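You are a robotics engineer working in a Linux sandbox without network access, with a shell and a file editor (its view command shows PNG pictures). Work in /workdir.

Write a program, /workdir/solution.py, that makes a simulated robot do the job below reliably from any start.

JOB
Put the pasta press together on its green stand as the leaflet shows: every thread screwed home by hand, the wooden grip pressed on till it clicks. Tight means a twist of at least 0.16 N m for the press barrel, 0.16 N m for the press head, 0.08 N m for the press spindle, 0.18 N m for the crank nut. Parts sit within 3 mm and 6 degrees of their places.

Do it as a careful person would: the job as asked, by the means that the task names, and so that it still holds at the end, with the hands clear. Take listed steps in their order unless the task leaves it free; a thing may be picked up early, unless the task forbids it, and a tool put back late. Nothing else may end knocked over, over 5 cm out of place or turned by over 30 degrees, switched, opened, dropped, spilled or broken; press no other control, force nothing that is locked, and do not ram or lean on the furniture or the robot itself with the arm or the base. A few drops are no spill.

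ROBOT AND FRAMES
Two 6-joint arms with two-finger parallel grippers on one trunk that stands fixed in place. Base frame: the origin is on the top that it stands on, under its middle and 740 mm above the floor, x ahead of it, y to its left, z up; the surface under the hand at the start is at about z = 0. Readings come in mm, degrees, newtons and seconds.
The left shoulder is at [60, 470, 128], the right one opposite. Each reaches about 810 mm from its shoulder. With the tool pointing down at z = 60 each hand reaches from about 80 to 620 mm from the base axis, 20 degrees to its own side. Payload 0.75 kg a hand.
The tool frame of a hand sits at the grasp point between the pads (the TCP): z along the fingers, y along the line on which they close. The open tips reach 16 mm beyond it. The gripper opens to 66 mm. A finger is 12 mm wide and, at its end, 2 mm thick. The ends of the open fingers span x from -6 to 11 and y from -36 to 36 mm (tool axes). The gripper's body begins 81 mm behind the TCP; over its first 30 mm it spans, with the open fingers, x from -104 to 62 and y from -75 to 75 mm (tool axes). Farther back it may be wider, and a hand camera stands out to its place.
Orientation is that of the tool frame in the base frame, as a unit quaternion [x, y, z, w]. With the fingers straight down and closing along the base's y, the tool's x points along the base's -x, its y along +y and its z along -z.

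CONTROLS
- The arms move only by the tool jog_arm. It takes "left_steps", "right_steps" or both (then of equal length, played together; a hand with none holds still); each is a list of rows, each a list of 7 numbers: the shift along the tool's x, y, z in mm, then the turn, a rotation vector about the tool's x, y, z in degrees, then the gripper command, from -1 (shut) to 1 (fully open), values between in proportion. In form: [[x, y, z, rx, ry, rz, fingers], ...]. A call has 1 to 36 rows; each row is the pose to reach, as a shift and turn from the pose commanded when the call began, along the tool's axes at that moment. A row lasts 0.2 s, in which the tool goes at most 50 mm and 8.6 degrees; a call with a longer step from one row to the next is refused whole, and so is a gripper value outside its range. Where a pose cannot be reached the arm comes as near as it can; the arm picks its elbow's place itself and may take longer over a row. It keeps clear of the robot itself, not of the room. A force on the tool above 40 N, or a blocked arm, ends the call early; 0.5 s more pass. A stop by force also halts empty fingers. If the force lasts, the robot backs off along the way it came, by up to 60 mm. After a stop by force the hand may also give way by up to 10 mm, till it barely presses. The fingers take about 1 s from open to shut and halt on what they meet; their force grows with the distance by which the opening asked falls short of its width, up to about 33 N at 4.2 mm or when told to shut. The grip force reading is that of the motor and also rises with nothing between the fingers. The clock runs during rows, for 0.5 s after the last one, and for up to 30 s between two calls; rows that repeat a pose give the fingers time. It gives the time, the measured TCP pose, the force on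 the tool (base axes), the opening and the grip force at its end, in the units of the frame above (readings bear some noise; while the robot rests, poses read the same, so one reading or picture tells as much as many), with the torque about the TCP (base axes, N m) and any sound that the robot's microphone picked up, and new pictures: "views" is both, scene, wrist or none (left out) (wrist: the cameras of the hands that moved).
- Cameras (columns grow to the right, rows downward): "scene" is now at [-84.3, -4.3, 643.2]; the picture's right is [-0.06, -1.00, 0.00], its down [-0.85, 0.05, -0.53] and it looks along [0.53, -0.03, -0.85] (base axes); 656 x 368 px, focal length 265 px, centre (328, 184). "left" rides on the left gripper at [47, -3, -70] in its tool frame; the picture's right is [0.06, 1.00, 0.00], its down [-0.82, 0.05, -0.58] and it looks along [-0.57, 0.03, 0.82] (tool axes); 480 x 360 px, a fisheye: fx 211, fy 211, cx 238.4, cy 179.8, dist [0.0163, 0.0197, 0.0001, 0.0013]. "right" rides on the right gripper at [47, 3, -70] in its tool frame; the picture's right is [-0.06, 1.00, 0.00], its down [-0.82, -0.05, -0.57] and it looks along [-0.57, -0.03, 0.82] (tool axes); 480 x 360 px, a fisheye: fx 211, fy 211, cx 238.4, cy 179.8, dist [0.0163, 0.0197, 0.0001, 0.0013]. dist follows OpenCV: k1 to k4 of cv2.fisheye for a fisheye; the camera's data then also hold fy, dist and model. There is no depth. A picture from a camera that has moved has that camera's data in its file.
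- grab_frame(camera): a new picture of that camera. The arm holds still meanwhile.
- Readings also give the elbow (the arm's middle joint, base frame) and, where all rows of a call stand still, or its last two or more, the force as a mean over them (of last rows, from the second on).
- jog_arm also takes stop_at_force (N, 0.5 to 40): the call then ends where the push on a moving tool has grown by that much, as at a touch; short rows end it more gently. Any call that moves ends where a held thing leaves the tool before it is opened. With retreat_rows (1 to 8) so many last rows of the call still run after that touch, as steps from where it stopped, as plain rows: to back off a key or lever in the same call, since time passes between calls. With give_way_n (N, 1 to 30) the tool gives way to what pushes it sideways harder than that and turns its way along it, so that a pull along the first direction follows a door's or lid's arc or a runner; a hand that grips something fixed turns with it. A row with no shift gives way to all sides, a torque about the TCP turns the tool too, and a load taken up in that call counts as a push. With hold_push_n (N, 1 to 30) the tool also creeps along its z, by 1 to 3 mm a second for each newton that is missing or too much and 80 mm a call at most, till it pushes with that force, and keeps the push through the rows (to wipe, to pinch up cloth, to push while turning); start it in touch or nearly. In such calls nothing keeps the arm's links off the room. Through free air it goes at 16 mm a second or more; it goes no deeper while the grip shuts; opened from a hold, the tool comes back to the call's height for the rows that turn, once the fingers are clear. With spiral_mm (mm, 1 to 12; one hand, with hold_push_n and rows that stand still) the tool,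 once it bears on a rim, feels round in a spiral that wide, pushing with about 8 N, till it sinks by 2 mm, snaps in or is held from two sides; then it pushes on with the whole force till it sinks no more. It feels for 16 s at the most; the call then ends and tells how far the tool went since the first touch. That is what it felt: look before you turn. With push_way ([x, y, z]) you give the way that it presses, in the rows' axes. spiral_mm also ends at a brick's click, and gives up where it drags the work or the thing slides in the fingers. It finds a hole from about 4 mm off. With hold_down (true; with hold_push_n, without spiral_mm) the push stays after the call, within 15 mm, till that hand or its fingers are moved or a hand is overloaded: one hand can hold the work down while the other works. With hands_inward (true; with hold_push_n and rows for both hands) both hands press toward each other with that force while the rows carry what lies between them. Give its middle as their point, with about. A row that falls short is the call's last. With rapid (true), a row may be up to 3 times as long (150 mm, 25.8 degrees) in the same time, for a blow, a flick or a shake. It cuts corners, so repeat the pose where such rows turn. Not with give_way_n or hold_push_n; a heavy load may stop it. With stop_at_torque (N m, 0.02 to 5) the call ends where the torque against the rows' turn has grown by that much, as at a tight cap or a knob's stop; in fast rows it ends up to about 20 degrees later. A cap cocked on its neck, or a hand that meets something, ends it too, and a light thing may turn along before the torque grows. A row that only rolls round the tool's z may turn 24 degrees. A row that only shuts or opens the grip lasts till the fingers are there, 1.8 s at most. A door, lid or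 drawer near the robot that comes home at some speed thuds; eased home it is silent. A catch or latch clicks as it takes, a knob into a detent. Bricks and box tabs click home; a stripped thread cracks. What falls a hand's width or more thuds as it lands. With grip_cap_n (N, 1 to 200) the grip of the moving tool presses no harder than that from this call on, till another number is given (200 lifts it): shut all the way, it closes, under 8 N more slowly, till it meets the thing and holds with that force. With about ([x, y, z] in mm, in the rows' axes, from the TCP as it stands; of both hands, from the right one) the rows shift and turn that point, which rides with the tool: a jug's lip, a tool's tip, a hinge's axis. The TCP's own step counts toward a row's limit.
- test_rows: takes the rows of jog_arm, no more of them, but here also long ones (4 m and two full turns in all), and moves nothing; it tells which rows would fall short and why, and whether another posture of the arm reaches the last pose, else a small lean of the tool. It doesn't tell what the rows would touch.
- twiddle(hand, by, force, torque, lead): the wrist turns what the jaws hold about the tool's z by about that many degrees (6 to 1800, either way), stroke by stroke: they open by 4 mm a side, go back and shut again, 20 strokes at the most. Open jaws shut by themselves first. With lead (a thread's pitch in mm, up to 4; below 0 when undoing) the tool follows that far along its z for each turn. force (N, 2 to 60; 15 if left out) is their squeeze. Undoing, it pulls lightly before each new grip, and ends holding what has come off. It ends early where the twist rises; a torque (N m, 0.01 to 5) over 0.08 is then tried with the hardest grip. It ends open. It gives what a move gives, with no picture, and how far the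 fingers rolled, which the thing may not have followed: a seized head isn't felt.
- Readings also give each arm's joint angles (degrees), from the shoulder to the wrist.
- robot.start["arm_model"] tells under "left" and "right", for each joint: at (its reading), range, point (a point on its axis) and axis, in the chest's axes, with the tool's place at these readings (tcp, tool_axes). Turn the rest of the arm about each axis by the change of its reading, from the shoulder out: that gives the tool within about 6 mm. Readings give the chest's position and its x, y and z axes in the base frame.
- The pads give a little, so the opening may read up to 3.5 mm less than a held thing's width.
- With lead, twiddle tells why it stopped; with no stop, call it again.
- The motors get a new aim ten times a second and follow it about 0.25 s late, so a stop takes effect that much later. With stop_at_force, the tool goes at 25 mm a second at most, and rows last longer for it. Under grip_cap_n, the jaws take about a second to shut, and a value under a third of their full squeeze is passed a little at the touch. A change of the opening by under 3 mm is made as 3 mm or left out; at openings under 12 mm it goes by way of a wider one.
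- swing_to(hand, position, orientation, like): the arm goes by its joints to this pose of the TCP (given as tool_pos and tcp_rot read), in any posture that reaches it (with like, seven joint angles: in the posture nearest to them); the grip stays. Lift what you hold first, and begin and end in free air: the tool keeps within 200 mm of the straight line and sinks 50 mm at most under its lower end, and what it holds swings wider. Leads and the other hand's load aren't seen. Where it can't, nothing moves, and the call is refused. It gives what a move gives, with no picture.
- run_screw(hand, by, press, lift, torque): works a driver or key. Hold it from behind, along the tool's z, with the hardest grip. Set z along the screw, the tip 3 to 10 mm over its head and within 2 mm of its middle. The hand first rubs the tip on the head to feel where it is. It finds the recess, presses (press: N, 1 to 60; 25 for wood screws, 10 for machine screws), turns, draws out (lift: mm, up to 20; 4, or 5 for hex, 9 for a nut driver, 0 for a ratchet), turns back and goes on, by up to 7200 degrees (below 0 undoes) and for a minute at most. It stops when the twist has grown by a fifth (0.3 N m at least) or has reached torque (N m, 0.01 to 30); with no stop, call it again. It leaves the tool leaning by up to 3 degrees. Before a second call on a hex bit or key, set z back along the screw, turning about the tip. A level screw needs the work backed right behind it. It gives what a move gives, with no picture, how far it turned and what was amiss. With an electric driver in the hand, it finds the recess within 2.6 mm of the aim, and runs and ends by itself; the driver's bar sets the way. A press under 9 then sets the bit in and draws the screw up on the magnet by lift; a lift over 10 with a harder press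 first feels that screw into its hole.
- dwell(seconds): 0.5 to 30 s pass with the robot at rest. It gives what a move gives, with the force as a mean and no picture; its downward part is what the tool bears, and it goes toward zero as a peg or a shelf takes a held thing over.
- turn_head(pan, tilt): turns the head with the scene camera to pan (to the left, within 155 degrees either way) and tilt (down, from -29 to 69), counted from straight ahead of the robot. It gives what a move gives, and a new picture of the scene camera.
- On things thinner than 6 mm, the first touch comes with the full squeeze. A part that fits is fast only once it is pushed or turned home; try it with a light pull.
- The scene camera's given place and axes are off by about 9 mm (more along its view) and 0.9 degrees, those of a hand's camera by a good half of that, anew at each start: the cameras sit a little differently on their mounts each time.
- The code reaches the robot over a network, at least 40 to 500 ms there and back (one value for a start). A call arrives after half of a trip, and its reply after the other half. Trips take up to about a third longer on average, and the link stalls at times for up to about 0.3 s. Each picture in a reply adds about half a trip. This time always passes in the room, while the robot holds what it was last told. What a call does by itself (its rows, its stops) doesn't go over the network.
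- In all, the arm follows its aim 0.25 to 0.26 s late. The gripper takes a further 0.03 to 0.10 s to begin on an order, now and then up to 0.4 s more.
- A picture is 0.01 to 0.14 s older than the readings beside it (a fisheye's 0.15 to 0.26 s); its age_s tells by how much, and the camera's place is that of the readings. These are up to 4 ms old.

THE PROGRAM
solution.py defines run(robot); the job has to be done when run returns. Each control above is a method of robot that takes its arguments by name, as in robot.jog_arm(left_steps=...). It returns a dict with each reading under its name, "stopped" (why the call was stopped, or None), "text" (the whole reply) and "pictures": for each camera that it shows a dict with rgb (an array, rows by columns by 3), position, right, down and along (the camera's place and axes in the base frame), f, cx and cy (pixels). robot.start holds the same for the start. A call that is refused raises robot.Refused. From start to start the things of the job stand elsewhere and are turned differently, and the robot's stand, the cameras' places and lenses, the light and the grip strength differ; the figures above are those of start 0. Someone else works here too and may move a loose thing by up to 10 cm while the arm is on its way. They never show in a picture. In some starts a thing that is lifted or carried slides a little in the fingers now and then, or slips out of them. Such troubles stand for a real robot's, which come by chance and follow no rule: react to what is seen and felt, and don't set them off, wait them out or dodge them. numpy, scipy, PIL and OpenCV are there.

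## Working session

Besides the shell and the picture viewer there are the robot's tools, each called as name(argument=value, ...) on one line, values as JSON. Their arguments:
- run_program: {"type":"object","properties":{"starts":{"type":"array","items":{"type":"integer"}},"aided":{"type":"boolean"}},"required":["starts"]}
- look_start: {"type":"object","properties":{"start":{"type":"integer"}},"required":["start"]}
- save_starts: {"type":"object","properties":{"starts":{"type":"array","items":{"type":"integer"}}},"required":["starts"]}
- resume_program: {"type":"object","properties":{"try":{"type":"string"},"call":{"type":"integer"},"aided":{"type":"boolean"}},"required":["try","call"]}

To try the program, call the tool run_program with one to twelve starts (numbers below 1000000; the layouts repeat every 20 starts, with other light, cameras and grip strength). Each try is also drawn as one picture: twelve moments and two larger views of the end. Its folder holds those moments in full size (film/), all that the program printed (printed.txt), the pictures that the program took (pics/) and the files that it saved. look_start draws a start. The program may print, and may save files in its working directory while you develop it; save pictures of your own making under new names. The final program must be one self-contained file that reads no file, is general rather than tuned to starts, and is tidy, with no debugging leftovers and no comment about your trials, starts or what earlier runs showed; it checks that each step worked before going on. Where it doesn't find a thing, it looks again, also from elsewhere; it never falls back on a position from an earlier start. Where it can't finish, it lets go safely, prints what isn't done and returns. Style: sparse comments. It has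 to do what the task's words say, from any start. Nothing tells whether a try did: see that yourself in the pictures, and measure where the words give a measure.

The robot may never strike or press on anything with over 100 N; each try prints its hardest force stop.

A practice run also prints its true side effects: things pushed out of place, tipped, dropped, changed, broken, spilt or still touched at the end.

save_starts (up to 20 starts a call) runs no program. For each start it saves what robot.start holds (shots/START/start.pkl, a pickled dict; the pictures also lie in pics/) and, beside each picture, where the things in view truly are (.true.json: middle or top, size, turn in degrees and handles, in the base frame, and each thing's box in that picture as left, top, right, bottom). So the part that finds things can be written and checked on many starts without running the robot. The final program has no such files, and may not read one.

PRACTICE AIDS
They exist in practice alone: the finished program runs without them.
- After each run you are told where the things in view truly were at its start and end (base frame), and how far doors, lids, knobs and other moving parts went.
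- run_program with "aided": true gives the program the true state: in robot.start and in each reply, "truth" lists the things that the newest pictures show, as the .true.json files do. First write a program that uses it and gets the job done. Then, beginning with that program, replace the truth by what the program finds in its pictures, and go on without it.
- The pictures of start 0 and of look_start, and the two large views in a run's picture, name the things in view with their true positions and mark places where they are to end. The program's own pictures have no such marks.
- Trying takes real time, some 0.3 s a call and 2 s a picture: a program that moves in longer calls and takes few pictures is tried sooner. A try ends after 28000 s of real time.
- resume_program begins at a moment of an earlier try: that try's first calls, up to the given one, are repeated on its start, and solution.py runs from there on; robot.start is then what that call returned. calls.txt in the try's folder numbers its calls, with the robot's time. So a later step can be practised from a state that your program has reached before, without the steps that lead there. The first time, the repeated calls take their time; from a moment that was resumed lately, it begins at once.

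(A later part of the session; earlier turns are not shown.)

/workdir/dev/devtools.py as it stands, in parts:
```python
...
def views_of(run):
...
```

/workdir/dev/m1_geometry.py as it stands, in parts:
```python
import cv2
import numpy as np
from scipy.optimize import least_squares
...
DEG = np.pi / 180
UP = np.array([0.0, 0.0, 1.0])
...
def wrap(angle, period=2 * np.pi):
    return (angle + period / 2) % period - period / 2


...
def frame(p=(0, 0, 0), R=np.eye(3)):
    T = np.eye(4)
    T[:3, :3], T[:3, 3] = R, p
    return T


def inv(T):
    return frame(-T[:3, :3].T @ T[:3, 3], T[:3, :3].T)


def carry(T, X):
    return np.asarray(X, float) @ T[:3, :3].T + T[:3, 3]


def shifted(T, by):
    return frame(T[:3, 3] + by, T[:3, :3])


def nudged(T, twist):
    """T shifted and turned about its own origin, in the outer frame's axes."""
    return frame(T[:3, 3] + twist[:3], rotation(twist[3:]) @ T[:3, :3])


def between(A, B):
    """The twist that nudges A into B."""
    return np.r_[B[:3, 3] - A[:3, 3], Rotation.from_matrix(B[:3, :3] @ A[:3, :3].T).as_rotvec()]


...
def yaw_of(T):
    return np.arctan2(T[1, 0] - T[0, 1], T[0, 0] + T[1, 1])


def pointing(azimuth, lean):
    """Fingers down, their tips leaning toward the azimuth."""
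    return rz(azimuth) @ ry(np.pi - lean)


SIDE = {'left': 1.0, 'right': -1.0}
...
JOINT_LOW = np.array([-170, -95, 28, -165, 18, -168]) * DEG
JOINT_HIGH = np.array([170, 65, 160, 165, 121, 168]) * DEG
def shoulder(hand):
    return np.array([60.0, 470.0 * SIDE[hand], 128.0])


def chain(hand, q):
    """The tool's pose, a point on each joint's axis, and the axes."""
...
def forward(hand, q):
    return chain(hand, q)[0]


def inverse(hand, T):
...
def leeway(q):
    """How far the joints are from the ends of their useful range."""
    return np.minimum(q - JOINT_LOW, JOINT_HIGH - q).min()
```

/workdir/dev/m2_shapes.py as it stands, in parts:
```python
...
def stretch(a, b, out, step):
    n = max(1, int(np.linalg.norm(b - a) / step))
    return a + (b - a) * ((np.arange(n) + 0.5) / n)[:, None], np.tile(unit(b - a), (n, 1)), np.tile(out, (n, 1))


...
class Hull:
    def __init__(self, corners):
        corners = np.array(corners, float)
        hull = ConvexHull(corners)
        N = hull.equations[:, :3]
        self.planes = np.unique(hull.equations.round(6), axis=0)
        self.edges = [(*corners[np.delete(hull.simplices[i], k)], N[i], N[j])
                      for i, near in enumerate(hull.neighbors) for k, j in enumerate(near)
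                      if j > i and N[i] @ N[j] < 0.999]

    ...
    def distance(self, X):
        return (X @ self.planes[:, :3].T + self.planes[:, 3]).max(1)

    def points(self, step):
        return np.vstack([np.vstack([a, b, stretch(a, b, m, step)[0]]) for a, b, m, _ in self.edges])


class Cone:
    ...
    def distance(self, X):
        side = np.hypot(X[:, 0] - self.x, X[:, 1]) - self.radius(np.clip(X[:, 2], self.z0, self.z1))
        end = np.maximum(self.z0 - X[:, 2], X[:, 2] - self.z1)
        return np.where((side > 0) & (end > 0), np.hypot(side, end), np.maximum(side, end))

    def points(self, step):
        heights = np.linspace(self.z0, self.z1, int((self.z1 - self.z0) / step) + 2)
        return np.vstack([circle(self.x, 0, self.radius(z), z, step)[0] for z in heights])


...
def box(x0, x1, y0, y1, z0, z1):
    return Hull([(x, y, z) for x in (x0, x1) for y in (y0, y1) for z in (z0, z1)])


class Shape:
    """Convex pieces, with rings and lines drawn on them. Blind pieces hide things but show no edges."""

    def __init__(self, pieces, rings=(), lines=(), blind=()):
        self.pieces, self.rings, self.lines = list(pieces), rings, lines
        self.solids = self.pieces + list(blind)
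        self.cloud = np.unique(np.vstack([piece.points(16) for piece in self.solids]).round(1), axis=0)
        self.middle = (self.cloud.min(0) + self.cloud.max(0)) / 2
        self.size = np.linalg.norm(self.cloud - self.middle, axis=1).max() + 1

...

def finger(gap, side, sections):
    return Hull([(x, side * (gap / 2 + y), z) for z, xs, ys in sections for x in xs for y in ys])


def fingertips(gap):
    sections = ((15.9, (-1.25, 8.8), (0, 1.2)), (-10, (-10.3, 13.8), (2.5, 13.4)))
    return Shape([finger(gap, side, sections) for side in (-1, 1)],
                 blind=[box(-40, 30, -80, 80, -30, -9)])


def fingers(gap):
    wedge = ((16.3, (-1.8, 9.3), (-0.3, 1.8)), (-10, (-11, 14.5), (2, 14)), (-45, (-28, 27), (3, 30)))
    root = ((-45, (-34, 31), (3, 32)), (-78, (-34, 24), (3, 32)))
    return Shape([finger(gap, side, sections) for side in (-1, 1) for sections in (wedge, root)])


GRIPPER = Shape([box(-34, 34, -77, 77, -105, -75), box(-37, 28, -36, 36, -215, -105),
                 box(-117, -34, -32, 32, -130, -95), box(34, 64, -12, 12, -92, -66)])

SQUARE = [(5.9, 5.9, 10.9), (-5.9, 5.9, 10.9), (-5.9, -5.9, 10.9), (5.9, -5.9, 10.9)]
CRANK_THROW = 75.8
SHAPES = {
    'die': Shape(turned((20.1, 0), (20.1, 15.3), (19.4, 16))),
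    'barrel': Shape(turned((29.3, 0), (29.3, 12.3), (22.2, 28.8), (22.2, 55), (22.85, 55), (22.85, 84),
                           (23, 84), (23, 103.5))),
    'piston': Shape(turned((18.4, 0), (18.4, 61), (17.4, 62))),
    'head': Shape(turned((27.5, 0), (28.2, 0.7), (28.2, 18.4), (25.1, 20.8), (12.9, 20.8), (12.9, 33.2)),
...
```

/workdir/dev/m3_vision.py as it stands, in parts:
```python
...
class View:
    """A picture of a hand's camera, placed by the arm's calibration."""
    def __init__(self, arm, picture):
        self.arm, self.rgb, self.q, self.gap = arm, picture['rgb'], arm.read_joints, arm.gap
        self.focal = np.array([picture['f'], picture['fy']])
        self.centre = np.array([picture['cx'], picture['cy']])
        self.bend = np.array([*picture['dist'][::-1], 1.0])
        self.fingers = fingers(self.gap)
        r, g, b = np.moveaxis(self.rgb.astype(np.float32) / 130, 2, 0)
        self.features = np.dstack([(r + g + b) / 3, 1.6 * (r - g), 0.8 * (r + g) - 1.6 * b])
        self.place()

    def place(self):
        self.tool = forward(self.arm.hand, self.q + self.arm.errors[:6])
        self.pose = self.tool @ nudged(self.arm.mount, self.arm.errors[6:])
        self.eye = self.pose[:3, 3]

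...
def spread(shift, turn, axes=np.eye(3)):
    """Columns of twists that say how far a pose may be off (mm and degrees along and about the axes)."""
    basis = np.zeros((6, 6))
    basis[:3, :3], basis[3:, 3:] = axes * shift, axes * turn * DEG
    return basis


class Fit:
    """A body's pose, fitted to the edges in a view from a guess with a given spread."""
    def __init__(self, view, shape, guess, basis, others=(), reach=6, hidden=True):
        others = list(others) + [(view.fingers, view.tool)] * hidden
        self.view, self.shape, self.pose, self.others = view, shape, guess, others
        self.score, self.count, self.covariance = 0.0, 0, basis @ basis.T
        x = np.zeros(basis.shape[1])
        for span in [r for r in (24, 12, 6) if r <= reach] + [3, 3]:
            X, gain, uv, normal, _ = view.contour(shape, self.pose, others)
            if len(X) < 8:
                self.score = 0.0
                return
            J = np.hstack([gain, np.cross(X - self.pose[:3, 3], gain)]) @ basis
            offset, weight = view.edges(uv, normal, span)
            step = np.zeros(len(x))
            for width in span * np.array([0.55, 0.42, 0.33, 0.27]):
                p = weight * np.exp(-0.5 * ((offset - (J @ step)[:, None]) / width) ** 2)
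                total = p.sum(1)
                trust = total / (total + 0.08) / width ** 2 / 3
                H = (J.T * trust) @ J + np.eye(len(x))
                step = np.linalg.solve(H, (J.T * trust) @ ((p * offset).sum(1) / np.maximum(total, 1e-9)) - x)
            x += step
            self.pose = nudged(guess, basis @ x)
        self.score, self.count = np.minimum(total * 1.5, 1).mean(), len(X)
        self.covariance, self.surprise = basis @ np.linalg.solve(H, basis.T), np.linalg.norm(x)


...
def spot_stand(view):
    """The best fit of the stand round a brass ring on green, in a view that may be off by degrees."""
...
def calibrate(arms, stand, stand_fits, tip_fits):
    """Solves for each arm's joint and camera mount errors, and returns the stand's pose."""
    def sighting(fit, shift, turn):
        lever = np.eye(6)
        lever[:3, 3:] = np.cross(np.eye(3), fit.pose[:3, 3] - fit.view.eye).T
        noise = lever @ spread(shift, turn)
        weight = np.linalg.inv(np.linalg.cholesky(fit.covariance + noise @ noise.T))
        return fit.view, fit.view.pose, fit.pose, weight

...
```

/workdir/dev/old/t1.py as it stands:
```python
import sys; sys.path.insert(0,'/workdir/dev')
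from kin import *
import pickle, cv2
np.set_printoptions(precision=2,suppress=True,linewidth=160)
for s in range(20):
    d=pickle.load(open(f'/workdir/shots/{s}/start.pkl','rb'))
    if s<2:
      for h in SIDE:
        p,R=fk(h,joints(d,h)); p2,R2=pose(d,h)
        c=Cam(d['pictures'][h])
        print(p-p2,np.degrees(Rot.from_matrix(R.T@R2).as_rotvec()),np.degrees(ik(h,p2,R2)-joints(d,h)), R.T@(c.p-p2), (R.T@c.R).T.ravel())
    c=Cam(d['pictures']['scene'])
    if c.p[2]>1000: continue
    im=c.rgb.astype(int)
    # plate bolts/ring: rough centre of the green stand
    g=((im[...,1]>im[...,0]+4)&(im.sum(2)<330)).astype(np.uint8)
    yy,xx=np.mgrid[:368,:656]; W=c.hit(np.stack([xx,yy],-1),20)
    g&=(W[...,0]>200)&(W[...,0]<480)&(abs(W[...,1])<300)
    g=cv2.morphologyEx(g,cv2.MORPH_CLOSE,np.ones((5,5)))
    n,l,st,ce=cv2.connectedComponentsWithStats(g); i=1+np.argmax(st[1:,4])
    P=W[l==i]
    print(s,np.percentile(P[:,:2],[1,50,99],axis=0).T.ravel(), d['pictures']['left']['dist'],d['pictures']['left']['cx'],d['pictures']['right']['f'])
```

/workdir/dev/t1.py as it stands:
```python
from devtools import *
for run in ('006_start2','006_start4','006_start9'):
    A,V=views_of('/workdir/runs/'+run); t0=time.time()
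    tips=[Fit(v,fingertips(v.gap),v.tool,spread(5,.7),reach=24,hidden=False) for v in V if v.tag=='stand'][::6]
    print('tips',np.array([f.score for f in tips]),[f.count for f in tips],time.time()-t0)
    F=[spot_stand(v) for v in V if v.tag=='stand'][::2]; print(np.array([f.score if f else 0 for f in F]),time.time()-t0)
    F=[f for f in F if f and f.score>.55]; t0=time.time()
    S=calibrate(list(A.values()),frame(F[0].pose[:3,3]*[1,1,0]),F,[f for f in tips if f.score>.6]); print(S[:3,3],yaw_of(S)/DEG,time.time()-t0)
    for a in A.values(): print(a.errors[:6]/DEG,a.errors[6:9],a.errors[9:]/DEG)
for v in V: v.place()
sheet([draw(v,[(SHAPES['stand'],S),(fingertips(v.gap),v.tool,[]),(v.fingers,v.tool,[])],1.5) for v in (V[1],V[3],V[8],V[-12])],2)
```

View /workdir/v/a.png

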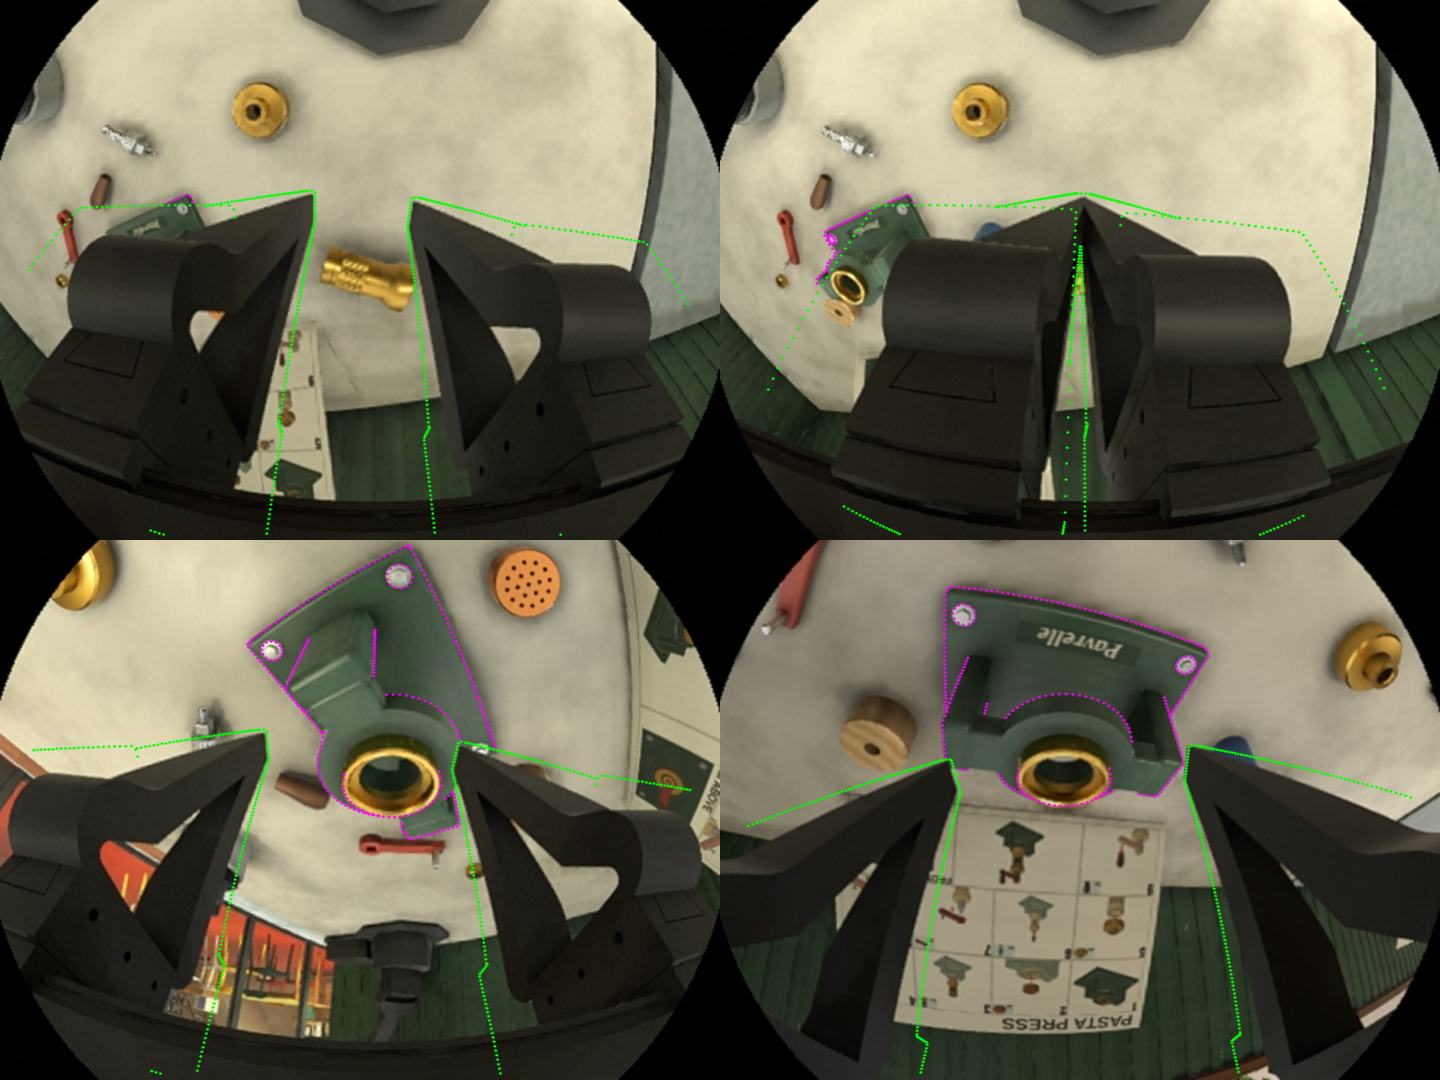

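```bash
cd /workdir/dev; python3 - <<'E'
import re
s=open('m2_shapes.py').read()
s=s.replace('''        self.planes = np.unique(hull.equations.round(6), axis=0)
''','''        self.planes, self.faces = np.unique(hull.equations.round(6), axis=0), corners[hull.simplices]
''')
s=s.replace('''        return np.vstack([np.vstack([a, b, stretch(a, b, m, step)[0]]) for a, b, m, _ in self.edges])
''','''        found = []
        for face in self.faces:
            a, b, c = np.roll(face, -1 - np.argmax(np.linalg.norm(face - np.roll(face, 1, 0), axis=1)), 0)
            n, m = (int(np.linalg.norm(v - a) / step) + 1 for v in (b, c))
            found += [a + (b - a) * i / n + (c - a) * j / m
                      for i in range(n + 1) for j in range(m + 1) if i * m + j * n <= n * m]
        return np.array(found)
''')
s=s.replace('''        self.cloud = np.unique(np.vstack([piece.points(16) for piece in self.solids]).round(1), axis=0)
''','''        self.cloud = np.unique(np.vstack([piece.points(step) for piece in self.solids]).round(1), axis=0)
''').replace("rings=(), lines=(), blind=()):","rings=(), lines=(), blind=(), step=18):")
a=s.index('def finger(gap'); b=s.index('GRIPPER =')
s=s[:a]+'''def fingertips(gap):
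    """The fingers' edges near their tips, as the hand's own camera sees them."""
    trace = np.array([(13.8, 13.4, -10), (8.8, 1.2, 15.9), (8.8, 0, 15.9), (-1.25, 0, 15.9), (-10.3, 2.5, -10)])
    sides = [(trace + [0, gap / 2, 0]) * [1, side, 1] for side in (-1, 1)]
    return Shape([], lines=[(t[i], t[i + 1]) for t in sides for i in (0, 2, 3)], blind=[box(-1, 1, -1, 1, -1, 1)])


@lru_cache(None)
def fingers(gap):
    tip, middle = (16.3, (-1.7, 9.2), (-0.3, 1.7)), (-10, (-11, 14.3), (2, 13.9))
    root, rail = (-45, (-28, 22), (4, 28)), (-76, (-34, 24), (4, 30))
    return Shape([Hull([(x, side * (gap / 2 + y), z) for z, xs, ys in sections for x in xs for y in ys])
                  for side in (-1, 1) for sections in ((tip, middle), (middle, root), (root, rail))], step=14)


'''+s[b:]
s=s.replace("box(34, 64, -12, 12, -92, -66)])","box(34, 64, -12, 12, -92, -66)], step=24)")
open('m2_shapes.py','w').write(s)
s=open('m1_geometry.py').read()
s=s.replace("import cv2\n","from functools import lru_cache\n\nimport cv2\n")
open('m1_geometry.py','w').write(s)
s=open('m3_vision.py').read()
s=s.replace("fingers(self.gap)","fingers(round(self.gap))")
open('m3_vision.py','w').write(s)
E
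cat > m4_motion.py <<'E'
from m3_vision import *


# ---------------------------------------------------------------- motion

class Trouble(Exception):
    """A step did not go as planned."""


class Room:
    """Where things are believed to be."""

    def __init__(self):
        self.poses = {}
        self.fixtures = [(SHAPES['mast'], frame())] + [(SHAPES['foot'], frame(shoulder(h) * [1, 1, 0])) for h in SIDE]

    def bodies(self, skip=()):
        return self.fixtures + [(SHAPES[name], T) for name, T in self.poses.items() if name not in skip]

    def clearance(self, X, skip=(), table=True):
        least = min(X[:, 2].min(), 60) if table else 60
        low, high = X.min(0), X.max(0)
        for shape, T in self.bodies(skip):
            middle = carry(T, shape.middle)
            if np.linalg.norm(middle - np.clip(middle, low, high)) < shape.size + least:
                near = X[((X - middle) ** 2).sum(1) < (shape.size + max(least, 0)) ** 2]
                if len(near):
                    least = min(least, shape.distance(carry(inv(T), near)).min())
        return least


OPEN = 66.0
FRICTION = np.array([0.08, 0.55, 0.4, 0.18, 0.22, 0.18]) * DEG
STILL = np.eye(4)


def slide(A, B, step, turn=6.0):
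    """Poses along the straight way from A to B, without A."""
    twist = between(A, B)
    n = int(max(np.linalg.norm(twist[:3]) / step, np.linalg.norm(twist[3:]) / DEG / turn)) + 1
    return [nudged(A, twist * i / n) for i in range(1, n + 1)]


class Arm:
    """One arm. Poses are true ones; joint errors, sag and friction are made up for in the commands."""

    def __init__(self, robot, room, hand):
        self.robot, self.room, self.hand = robot, room, hand
        self.errors, self.trim, self.way = np.zeros(12), np.zeros(6), np.zeros(6)
        self.opening, self.held, self.grasp, self.view = OPEN, None, None, None
        self.note(robot.start)
        picture = robot.start['pictures'][hand]
        axes = Rotation.from_matrix(np.transpose([picture['right'], picture['down'], picture['along']]))
        self.mount = inv(self.read_pose) @ frame(picture['position'], axes.as_matrix())
        self.command, self.aim = self.read_pose, self.read_joints

    def note(self, reply):
        h = self.hand
        self.read_pose = frame(reply[h + '_tool_pos'], Rotation.from_quat(reply[h + '_tcp_rot']).as_matrix())
        self.read_joints, self.gap = inverse(h, self.read_pose), reply[h + '_finger_gap']
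        self.force = np.array(reply.get(h + '_mean force', reply[h + '_contact_force']))
        self.torque, self.stopped = np.array(reply[h + '_wrist_torque']), reply.get('stopped')
        self.text = reply.get('text', '')

    @property
    def joints(self):
        return self.read_joints + self.errors[:6]

    @property
    def tool(self):
        return forward(self.hand, self.joints)

    @property
    def target(self):
        return forward(self.hand, self.aim)

    def commanded(self, q):
        self.way = np.clip(self.way + (q - self.aim) / (0.1 * DEG), -1, 1)
        self.aim = q
        reach = np.linalg.norm((forward(self.hand, q)[:3, 3] - shoulder(self.hand))[:2])
        sag = np.array([0, reach / 450, 0.3, 0, 0, 0]) * DEG
        return forward(self.hand, q - self.errors[:6] - sag + self.trim + FRICTION * self.way)

    def play(self, path, opening=None, hold=0, look=False, **options):
        """Runs a path of joint vectors, one a row."""
        self.opening = self.opening if opening is None else opening
        steps, last = [], self.command
        for q in list(path) + [path[-1] if len(path) else self.aim] * max(hold, 2 * look):
            steps += [(T, q, self.way) for T in slide(last, self.commanded(q), 49, 8.5)]
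            last = steps[-1][0]
        for first in range(0, len(steps), 36):
            batch, start = steps[first:first + 36], self.command
            rows = [between(STILL, inv(start) @ T) / [1, 1, 1, DEG, DEG, DEG] for T, _, _ in batch]
            rows = [[*row.round(3).tolist(), float(2 * self.opening / OPEN - 1)] for row in rows]
            if look and first + 36 >= len(steps):
                options['views'] = 'wrist'
            reply = self.robot.jog_arm(**{self.hand + '_steps': rows}, **options)
            self.note(reply)
            self.command = batch[-1][0]
            if self.stopped:
                self.resume(start, batch)
                break
        if look:
            self.view = View(self, (reply.get('pictures') or self.robot.grab_frame(camera=self.hand)['pictures'])[self.hand])

    def resume(self, start, batch):
        """After a stop the command stands where the tool got to along the rows."""
        ways = [(T, q, way) for before, (after, q, way) in zip([start] + [step[0] for step in batch], batch)
                for T in slide(before, after, 0.5, 0.5)]
        self.command, _, self.way = min(ways, key=lambda step: np.linalg.norm(
            between(step[0], self.read_pose) * [1, 1, 1, 300, 300, 300]))
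        self.aim = self.joints
        way, self.trim = self.way, np.zeros(6)
        self.trim = inverse(self.hand, self.command) - inverse(self.hand, self.commanded(self.aim))

    def follow(self, poses, **options):
        self.play([inverse(self.hand, T) for T in poses], **options)

    def line(self, T, step=12.0, **options):
        self.follow(slide(self.target, T, step), **options)

    def grip(self, opening, **options):
        self.play([], opening, hold=max(1, options.pop('hold', 0)), **options)

    def cloud(self, opening=None, load=True):
        parts = [GRIPPER.cloud, fingers(round(self.opening if opening is None else opening)).cloud]
        if self.held and load:
            parts.append(carry(inv(self.grasp), SHAPES[self.held].cloud))
        return np.vstack(parts)

    def clearance(self, path, cloud, skip=(), table=True):
        """The least distance of hand and forearm from the room's things along a path of joint vectors."""
        chains = [chain(self.hand, q) for q in path]
        hand = np.vstack([carry(T, cloud) for T, _, _ in chains])
        links = np.vstack([np.linspace(at[2], at[4], 8) for _, at, _ in chains])
        return min(self.room.clearance(hand, skip, table), self.room.clearance(links, skip) - 38 + 60 * 0)

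    def sweep(self, a, b, step=32.0):
        """Joint vectors from a to b, eased in and out, without a."""
        poses = [forward(self.hand, q) for q in np.linspace(a, b, 7)]
        twists = np.array([between(A, B) for A, B in zip(poses, poses[1:])])
        rate = np.maximum(np.linalg.norm(twists[:, :3], axis=1) / step, np.linalg.norm(twists[:, 3:], axis=1) / DEG / 7.6)
        n = int(6 * rate.max()) + 1
        pace = np.cumsum([0.5] + [1] * (n - 1) + [0.5, 0.15])
        return [a + (b - a) * t for t in pace / pace[-1]]

    def travel(self, T, **options):
        """Goes through free air to T, round whatever is in the way."""
        start, goal, cloud = self.aim, inverse(self.hand, T), self.cloud()
        ends = [self.clearance([q], cloud) for q in (start, goal)]

        def free(a, b):
            path = self.sweep(a, b, 22)
            need = [min(20, ends[0] - 1 + 0.25 * np.linalg.norm(forward(self.hand, q)[:3, 3] - self.target[:3, 3]),
                        ends[1] - 1 + 0.25 * np.linalg.norm(forward(self.hand, q)[:3, 3] - T[:3, 3])) for q in path]
            return all(self.clearance([q], cloud) >= least for q, least in zip(path, need))

        def raised(q, by):
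            pose = shifted(forward(self.hand, q), by * UP)
            return np.clip(inverse(self.hand, pose), JOINT_LOW, JOINT_HIGH)

        def routes():
            yield []
            for by in (50, 100, 170):
                yield [raised((start + goal) / 2, by)]
                yield [raised(start, by), raised(goal, by)]
            rng = np.random.default_rng(0)
            for _ in range(150):
                yield [np.clip(raised(q, rng.uniform(20, 220)) + rng.normal(0, 0.2, 6) * [1, 0.7, 0.7, 1, 1, 1],
                               JOINT_LOW, JOINT_HIGH) for q in (start, goal)]

        for stops in routes():
            legs = list(zip([start] + stops, stops + [goal]))
            if all(free(a, b) for a, b in legs):
                self.trim = np.zeros(6)
                self.play([q for a, b in legs for q in self.sweep(a, b)], **options)
                if self.stopped:
                    raise Trouble(f'the {self.hand} arm was stopped on its way')
                return
        raise Trouble(f'the {self.hand} arm has no free way')

    def settle(self, T, point=(0, 0, 0), across=1.0, height=2.0, tries=6):
        """Corrects the command until a point of the tool is where it would be at T."""
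        goal = inverse(self.hand, T)
        for _ in range(tries):
            tool, at, axes = chain(self.hand, self.joints)
            miss = carry(T, point) - carry(tool, point)
            turn = np.linalg.norm(between(tool, T)[3:])
            if np.linalg.norm(miss[:2]) < across and abs(miss[2]) < height and turn < 1.5 * DEG:
                return True
            change = goal - self.joints
            if np.linalg.norm(miss[:2]) < 3 and abs(miss[2]) < height and turn < 1.5 * DEG:
                # Shoulder and elbow move in jerks, so the last bit is left to the other joints.
                J = np.cross(axes, carry(tool, point) - at).T[:2] * [0.4, 0, 0, 1, 1, 0]
                change = J.T @ np.linalg.solve(J @ J.T + 100 * np.eye(2), miss[:2]) * [0.4, 0, 0, 1, 1, 0]
            self.way = np.clip(self.way + change / (0.1 * DEG), -1, 1)
            self.trim = self.trim + self.aim + 0.9 * change - goal
            self.aim = goal
            self.play([], hold=1)
        return False
E
cat > logger.py <<'E'
import pickle, zlib
class Log:
    def __init__(self, robot, first=0):
        self._r = robot; self.start = robot.start; self.Refused = robot.Refused
        self._f = open('log.pkl', 'wb'); self.n = first; self.tag = ''; self.extra = None; self.truth = {}; self.last = robot.start
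        self._put('start', {}, robot.start)
    def _put(self, name, kw, r):
        for t in r.get('truth') or []: self.truth[t['name']] = t
        pickle.dump((name, dict(kw, extra=self.extra, n=self.n), r, self.tag), self._f); self._f.flush()
    def __getattr__(self, name):
        if name.startswith('_'): raise AttributeError(name)
        def call(**kw):
            try:
                r = getattr(self._r, name)(**kw)
            except self._r.Refused as e:
                self._put(name, kw, {'refused': str(e)}); raise
            self.n += 1
            if 't' in r: self.last = r
            self._put(name, kw, r)
            return r
        return call
def load(d):
    import glob
    if isinstance(d, int): d = sorted(glob.glob(f'/workdir/runs/{d:03d}_*'))[0]
    out = []
    with open(d + '/log.pkl', 'rb') as f:
        while True:
            try: out.append(pickle.load(f))
            except (EOFError, pickle.UnpicklingError): return out
E
sed -i 's/,(fingertips(v.gap),v.tool,\[\]),(v.fingers,v.tool,\[\])\],1.5)/,(fingertips(v.gap),v.tool,[]),(v.fingers,v.tool,[])],1.2)/' t1.py; python3 t1.py; python3 -c "
from m4_motion import *
print(len(GRIPPER.cloud),len(fingers(66).cloud),{k:len(v.cloud) for k,v in SHAPES.items()})"
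```

```text
tips [0.92 0.97 1.   0.98 0.86 0.99 0.98 0.95 0.97] [96, 96, 96, 96, 96, 92, 92, 92, 92] 0.5741405487060547
[0.86 0.85 0.86 0.   0.84 0.89 0.87 0.84 0.86 0.81 0.84 0.86 0.86 0.92 0.88 0.93 0.91 0.   0.83 0.91 0.94 0.   0.91 0.   0.   0.  ] 4.719052314758301
[353.44 -24.04   0.  ] -1.0012853590212238 0.9399826526641846
[ 2.45  0.45 -0.47 -4.32 -3.18  1.25] [-0.57  0.94  2.47] [-0.58 -0.    0.2 ]
[-1.29  0.31 -0.21  0.25  1.98 -2.42] [-1.55  5.17  1.08] [-0.15 -0.15 -0.13]
tips [0.99 1.   0.99 1.   0.99 1.   0.93 0.89 0.98] [100, 100, 100, 100, 100, 92, 92, 92, 92] 0.5678446292877197
[0.89 0.91 0.92 0.92 0.   0.92 0.91 0.   0.94 0.94 0.   0.   0.94 0.   0.9  0.92 0.   0.89 0.89 0.9  0.88 0.   0.9  0.   0.91 0.93] 5.252721786499023
[304.46 130.59   0.  ] -0.12948807084290917 0.7322733402252197
[-0.24  0.3  -0.2  -0.28 -0.47  0.82] [-5.14  3.16  2.87] [ 0.65 -0.37 -0.06]
[-1.35 -0.25 -0.13  2.69  0.34  1.01] [-0.32 -0.72  1.59] [-0.23 -0.06  0.26]
tips [1.   0.97 0.98 0.99 1.   1.   0.87 0.87 0.97] [82, 82, 82, 82, 82, 106, 106, 106, 106] 0.5815515518188477
[0.9  0.85 0.91 0.92 0.92 0.89 0.86 0.93 0.94 0.95 0.93 0.92 0.9  0.   0.91 0.94 0.87 0.94 0.   0.   0.9  0.64 0.97 0.   0.91 0.92] 3.6096932888031006
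[303.22  80.06   0.  ] 0.20504326125102046 0.8554060459136963
[-0.85  0.09  0.06  1.21  0.11  0.34] [  1.76  -0.58 -11.76] [ 0.22 -0.3  -0.32]
[ 0.13  0.06  0.15 -0.55 -0.68  2.03] [-5.41  2.64 10.36] [ 0.34 -0.22  0.31]
260 198 {'die': 30, 'barrel': 110, 'piston': 60, 'head': 60, 'spindle': 110, 'crank': 74, 'nut': 40, 'grip': 60, 'holder': 53, 'stand': 350, 'leaflet': 916, 'mast': 722, 'foot': 354}
```

View /workdir/v/a.png

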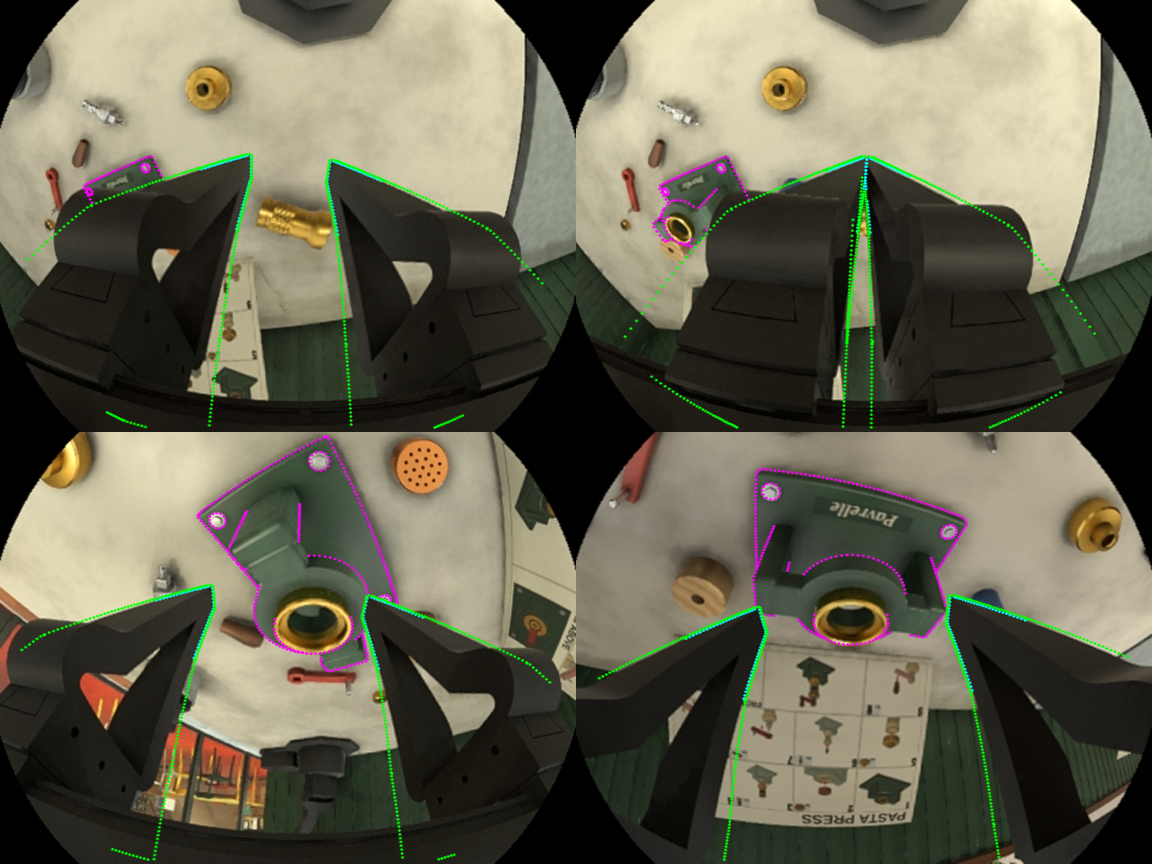

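```bash
cd /workdir/dev
cat > m5_survey.py <<'E'
from m4_motion import *


# ---------------------------------------------------------------- looking round

class Cell:
    """The two arms and what they know of the room."""

    def __init__(self, robot):
        self.room = Room()
        self.arms = [Arm(robot, self.room, hand) for hand in SIDE]
        self.views, self.busy = [], None

    def park(self, arm):
        side = SIDE[arm.hand]
        arm.travel(frame((270, 500 * side, 250), pointing(10 * DEG * side, 10 * DEG)))

    def use(self, arm):
        """Clears the other arm away."""
        for other in self.arms:
            if other is not arm and self.busy in (None, other):
                self.park(other)
        self.busy = arm

    def look_at(self, arm, X, distance, elevation, swing=0):
        """A view with X in the free part of the picture, from about this side, or None."""
        to = X - shoulder(arm.hand)
        for extra, lower in [(e, l) for l in (0, 12, -12, 25) for e in (0, -20, 20, -45, 45, -80, 80)]:
            azimuth, down = np.arctan2(to[1], to[0]) + (swing + extra) * DEG, min(elevation - lower, 90) * DEG
            R = pointing(azimuth, 77 * DEG - down)
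            eye = X - distance * rz(azimuth) @ [np.cos(down), 0, -np.sin(down)]
            T = frame(eye - R @ arm.mount[:3, 3], R)
            q = inverse(arm.hand, T)
            if leeway(q) > 0 and arm.clearance([q], arm.cloud()) > 30:
                self.use(arm)
                arm.travel(T, look=True)
                return arm.view
        return None

    def overview(self, arm, lane):
        self.use(arm)
        for x, lean in ((390, 22), (290, 3), (160, -3)):
            T = frame((x, lane * SIDE[arm.hand], 250), pointing(0, lean * DEG))
            if leeway(inverse(arm.hand, T)) > 0:
                arm.travel(T, opening=OPEN, look=True)
                self.views.append(arm.view)

    def find_stand(self):
        for lane in (200, 90, 310):
            first = len(self.views)
            for arm in self.arms:
                self.overview(arm, lane)
            fits = [fit for fit in map(spot_stand, self.views[first:]) if fit and fit.score > 0.6 and fit.count > 60]
            if fits:
                return fits
        raise Trouble('the green stand is nowhere to be seen')

    def survey(self):
        """Finds the stand, and calibrates both arms on it and on their own fingertips."""
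        poses = self.room.poses
        poses['leaflet'] = frame((440, 0, 0))
        fits = self.find_stand()
        tips = [Fit(view, fingertips(view.gap), view.tool, spread(5, 0.7), reach=24, hidden=False) for view in self.views]
        tips = [fit for fit in tips if fit.score > 0.8]
        best = max(fits, key=lambda fit: fit.score * fit.count).pose
        poses['stand'] = frame(best[:3, 3] * [1, 1, 0], rz(wrap(yaw_of(best), np.pi)))
        fits = [fit for fit in fits if np.linalg.norm(between(fit.pose, best)[:2]) < 70]
        for fit in fits:
            fit.pose = fit.pose @ frame(R=rz(np.pi * round((yaw_of(fit.pose) - yaw_of(poses['stand'])) / np.pi)))
        for arm in self.arms[::-1]:
            for distance, elevation, swing in ((300, 65, 0), (240, 75, 70), (200, 45, 45), (230, 35, 0), (200, 50, -45),
                                               (240, 75, -80), (190, 65, -10)):
                poses['stand'] = self.recalibrate(fits, tips)
                view = self.look_at(arm, poses['stand'][:3, 3] + 35 * UP, distance, elevation, swing)
                if view:
                    self.views.append(view)
                    fit = Fit(view, SHAPES['stand'], poses['stand'], spread(8, 3), reach=12)
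                    fit = fit if fit.score > 0.7 else spot_stand(view)
                    if fit and fit.score > 0.7 and abs(between(fit.pose, poses['stand'])[5]) < 0.3:
                        fits.append(fit)
        poses['stand'] = self.recalibrate(fits, tips)
        fits = [Fit(view, SHAPES['stand'], poses['stand'], spread(4, 1)) for view in self.views]
        fits = [fit for fit in fits if fit.score > 0.7 and fit.count > 40]
        if any(sum(fit.view.arm is arm for fit in fits) < 3 for arm in self.arms):
            raise Trouble('the cameras cannot be calibrated on the stand')
        poses['stand'] = self.recalibrate(fits, tips)

    def recalibrate(self, fits, tips):
        stand = calibrate(self.arms, self.room.poses['stand'], fits, tips)
        for view in self.views:
            view.place()
        return stand
E
python3 - <<'E'
s=open('/workdir/dev/m3_vision.py').read()
s=s.replace("        self.view, self.shape, self.pose, self.others = view, shape, guess, others\n","        self.view, self.camera, self.shape, self.pose, self.others = view, view.pose, shape, guess, others\n")
s=s.replace("fit.pose[:3, 3] - fit.view.eye).T","fit.pose[:3, 3] - fit.camera[:3, 3]).T").replace("return fit.view, fit.view.pose, fit.pose, weight","return fit.view, fit.camera, fit.pose, weight")
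open('/workdir/dev/m3_vision.py','w').write(s)
E
cat > ../solution.py <<'E'
import sys; sys.path.insert(0, '/workdir/dev')
from m5_survey import *
from logger import Log
import pickle, time
np.set_printoptions(precision=1, suppress=True, linewidth=170)

def run(robot):
    robot = Log(robot); t0 = time.process_time()
    c = Cell(robot)
    c.survey()
    print('cpu', round(time.process_time() - t0), 'calls', robot.n, 't', robot.last['t'], 'views', len(c.views), c.room.poses['stand'][:3, 3])
    for a in c.arms: a.robot = None
    pickle.dump((c, robot.truth), open('cell.pkl', 'wb'))
E
```

```text
(no output)
```

run_program(starts=[0], aided=true)

```text
start 0: the program ran to its end; ended at 24 s after 8 calls; force stops 0; side effects: none; picture: runs/010_start0/film.png
truly, at the start (base frame, mm): spaghetti die middle [434.0, 326.0, 8.0], turned 26.0 degrees; blue piston middle [279.0, 239.0, 31.0], turned -145.0 degrees; press crank middle [485.0, -53.0, 17.0], turned -72.0 degrees; press barrel middle [202.0, 147.0, 27.0], turned 4.0 degrees; press head middle [200.0, -122.0, 17.0], turned 103.0 degrees; press spindle middle [467.0, 89.0, 13.0], turned -24.0 degrees; crank nut middle [429.0, -314.0, 7.0], turned 126.0 degrees; wooden crank grip middle [187.0, -266.0, 12.0], turned 170.0 degrees; spindle holder middle [420.0, -170.0, 16.0], turned -90.0 degrees; pasta press leaflet middle [641.0, -103.0, 133.0], turned -88.0 degrees
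truly, at the end (base frame, mm): spaghetti die middle [434.0, 326.0, 8.0], turned 26.0 degrees; blue piston middle [279.0, 239.0, 31.0], turned -145.0 degrees; press crank middle [485.0, -53.0, 17.0], turned -72.0 degrees; press barrel middle [202.0, 147.0, 27.0], turned 4.0 degrees; press head middle [200.0, -122.0, 17.0], turned 103.0 degrees; press spindle middle [467.0, 89.0, 13.0], turned -24.0 degrees; crank nut middle [429.0, -314.0, 7.0], turned 126.0 degrees; wooden crank grip middle [187.0, -266.0, 12.0], turned 170.0 degrees; spindle holder middle [420.0, -170.0, 16.0], turned -90.0 degrees
cpu 1 calls 8 t 23.8 views 6 [355.2 -20.8   0. ]
```

```bash
cd /workdir/dev; python3 - <<'E'
s=open('m4_motion.py').read()
s=s.replace('''    def clearance(self, X, skip=(), table=True):
        least = min(X[:, 2].min(), 60) if table else 60
''','''    def clearance(self, X, skip=(), table=True, most=40):
        least = min(X[:, 2].min(), most) if table else most
''').replace("self.room.clearance(links, skip) - 38 + 60 * 0)","self.room.clearance(links, skip, most=78) - 38)")
open('m4_motion.py','w').write(s)
E
```

```text
(no output)
```

run_program(starts=[0,1,3,8], aided=true)

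```text
start 0: the program ran to its end; ended at 74 s after 23 calls; force stops 0; side effects: none; picture: runs/011_start0/film.png
truly, at the start (base frame, mm): spaghetti die middle [434.0, 326.0, 8.0], turned 26.0 degrees; blue piston middle [279.0, 239.0, 31.0], turned -145.0 degrees; press crank middle [485.0, -53.0, 17.0], turned -72.0 degrees; press barrel middle [202.0, 147.0, 27.0], turned 4.0 degrees; press head middle [200.0, -122.0, 17.0], turned 103.0 degrees; press spindle middle [467.0, 89.0, 13.0], turned -24.0 degrees; crank nut middle [429.0, -314.0, 7.0], turned 126.0 degrees; wooden crank grip middle [187.0, -266.0, 12.0], turned 170.0 degrees; spindle holder middle [420.0, -170.0, 16.0], turned -90.0 degrees; pasta press leaflet middle [641.0, -103.0, 133.0], turned -88.0 degrees
truly, at the end (base frame, mm): spaghetti die middle [434.0, 326.0, 8.0], turned 26.0 degrees; blue piston middle [279.0, 239.0, 31.0], turned -145.0 degrees; press crank middle [485.0, -53.0, 17.0], turned -72.0 degrees; press barrel middle [202.0, 147.0, 27.0], turned 4.0 degrees; press head middle [200.0, -122.0, 17.0], turned 103.0 degrees; press spindle middle [467.0, 89.0, 13.0], turned -24.0 degrees; crank nut middle [429.0, -314.0, 7.0], turned 126.0 degrees; wooden crank grip middle [187.0, -266.0, 12.0], turned 170.0 degrees; spindle holder middle [420.0, -170.0, 16.0], turned -90.0 degrees; pasta press leaflet middle [641.0, -103.0, 133.0], turned -88.0 degrees
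cpu 5 calls 23 t 74.1 views 20 [361.7 -22.1   0. ]

start 1: the program ran to its end; ended at 76 s after 23 calls; force stops 0; side effects: none; picture: runs/011_start1/film.png
truly, at the start (base frame, mm): spaghetti die middle [367.0, 308.0, 8.0], turned 45.0 degrees; blue piston middle [239.0, -33.0, 31.0], turned -123.0 degrees; press crank middle [97.0, -129.0, 17.0], turned -97.0 degrees; press barrel middle [486.0, 39.0, 27.0], turned -167.0 degrees; press head middle [226.0, 132.0, 17.0], turned 117.0 degrees; press spindle middle [219.0, -219.0, 13.0], turned 117.0 degrees; crank nut middle [520.0, -179.0, 7.0], turned -18.0 degrees; wooden crank grip middle [291.0, -210.0, 12.0], turned 73.0 degrees; spindle holder middle [420.0, -70.0, 16.0], turned -90.0 degrees; pasta press leaflet middle [664.0, -10.0, 133.0], turned -90.0 degrees
truly, at the end (base frame, mm): spaghetti die middle [367.0, 308.0, 8.0], turned 45.0 degrees; blue piston middle [239.0, -33.0, 31.0], turned -123.0 degrees; press crank middle [97.0, -129.0, 17.0], turned -97.0 degrees; press barrel middle [486.0, 39.0, 27.0], turned -167.0 degrees; press head middle [226.0, 132.0, 17.0], turned 117.0 degrees; press spindle middle [219.0, -219.0, 13.0], turned 117.0 degrees; crank nut middle [520.0, -179.0, 7.0], turned -18.0 degrees; wooden crank grip middle [291.0, -210.0, 12.0], turned 73.0 degrees; spindle holder middle [420.0, -70.0, 16.0], turned -90.0 degrees; pasta press leaflet middle [664.0, -10.0, 133.0], turned -90.0 degrees
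cpu 4 calls 23 t 75.7 views 20 [353.   81.5   0. ]

start 3: the program ran to its end; ended at 75 s after 23 calls; force stops 0; side effects: none; picture: runs/011_start3/film.png
truly, at the start (base frame, mm): spaghetti die middle [101.0, 27.0, 8.0], turned 102.0 degrees; blue piston middle [245.0, 131.0, 31.0], turned 92.0 degrees; press crank middle [396.0, -296.0, 17.0], turned -37.0 degrees; press barrel middle [381.0, 187.0, 27.0], turned 4.0 degrees; press head middle [237.0, 215.0, 17.0], turned 19.0 degrees; press spindle middle [325.0, -161.0, 13.0], turned 158.0 degrees; crank nut middle [449.0, 55.0, 7.0], turned -21.0 degrees; wooden crank grip middle [225.0, 44.0, 12.0], turned 55.0 degrees; spindle holder middle [420.0, -120.0, 16.0], turned -90.0 degrees; pasta press leaflet middle [580.0, -43.0, 133.0], turned -90.0 degrees
truly, at the end (base frame, mm): spaghetti die middle [101.0, 27.0, 8.0], turned 102.0 degrees; blue piston middle [245.0, 131.0, 31.0], turned 92.0 degrees; press crank middle [396.0, -296.0, 17.0], turned -37.0 degrees; press barrel middle [381.0, 187.0, 27.0], turned 4.0 degrees; press head middle [237.0, 215.0, 17.0], turned 19.0 degrees; press spindle middle [325.0, -161.0, 13.0], turned 158.0 degrees; crank nut middle [449.0, 55.0, 7.0], turned -21.0 degrees; wooden crank grip middle [225.0, 44.0, 12.0], turned 55.0 degrees; spindle holder middle [420.0, -120.0, 16.0], turned -90.0 degrees; pasta press leaflet middle [580.0, -43.0, 133.0], turned -90.0 degrees
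cpu 5 calls 23 t 75.0 views 20 [356.9  27.9   0. ]

start 8: the program ran to its end; ended at 80 s after 23 calls; force stops 0; side effects: none; picture: runs/011_start8/film.png
truly, at the start (base frame, mm): spaghetti die middle [351.0, 193.0, 8.0], turned 178.0 degrees; blue piston middle [193.0, 78.0, 31.0], turned 158.0 degrees; press crank middle [218.0, -142.0, 17.0], turned -39.0 degrees; press barrel middle [412.0, 309.0, 27.0], turned 179.0 degrees; press head middle [122.0, -60.0, 17.0], turned -4.0 degrees; press spindle middle [140.0, -248.0, 13.0], turned 133.0 degrees; crank nut middle [263.0, -252.0, 7.0], turned -75.0 degrees; wooden crank grip middle [436.0, -107.0, 12.0], turned 168.0 degrees; spindle holder middle [370.0, -170.0, 16.0], turned -90.0 degrees; pasta press leaflet middle [603.0, -41.0, 133.0], turned -93.0 degrees
truly, at the end (base frame, mm): blue piston middle [193.0, 78.0, 31.0], turned 158.0 degrees; press crank middle [218.0, -142.0, 17.0], turned -39.0 degrees; press barrel middle [412.0, 309.0, 27.0], turned 179.0 degrees; press head middle [122.0, -60.0, 17.0], turned -4.0 degrees; press spindle middle [140.0, -248.0, 13.0], turned 133.0 degrees; crank nut middle [263.0, -252.0, 7.0], turned -75.0 degrees; wooden crank grip middle [436.0, -107.0, 12.0], turned 168.0 degrees; spindle holder middle [370.0, -170.0, 16.0], turned -90.0 degrees; pasta press leaflet middle [603.0, -41.0, 133.0], turned -93.0 degrees
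cpu 5 calls 23 t 79.4 views 20 [303.3 -20.1   0. ]
```

```bash
ls /workdir/runs | tail -5
```

```text
010_start0
011_start0
011_start1
011_start3
011_start8
```

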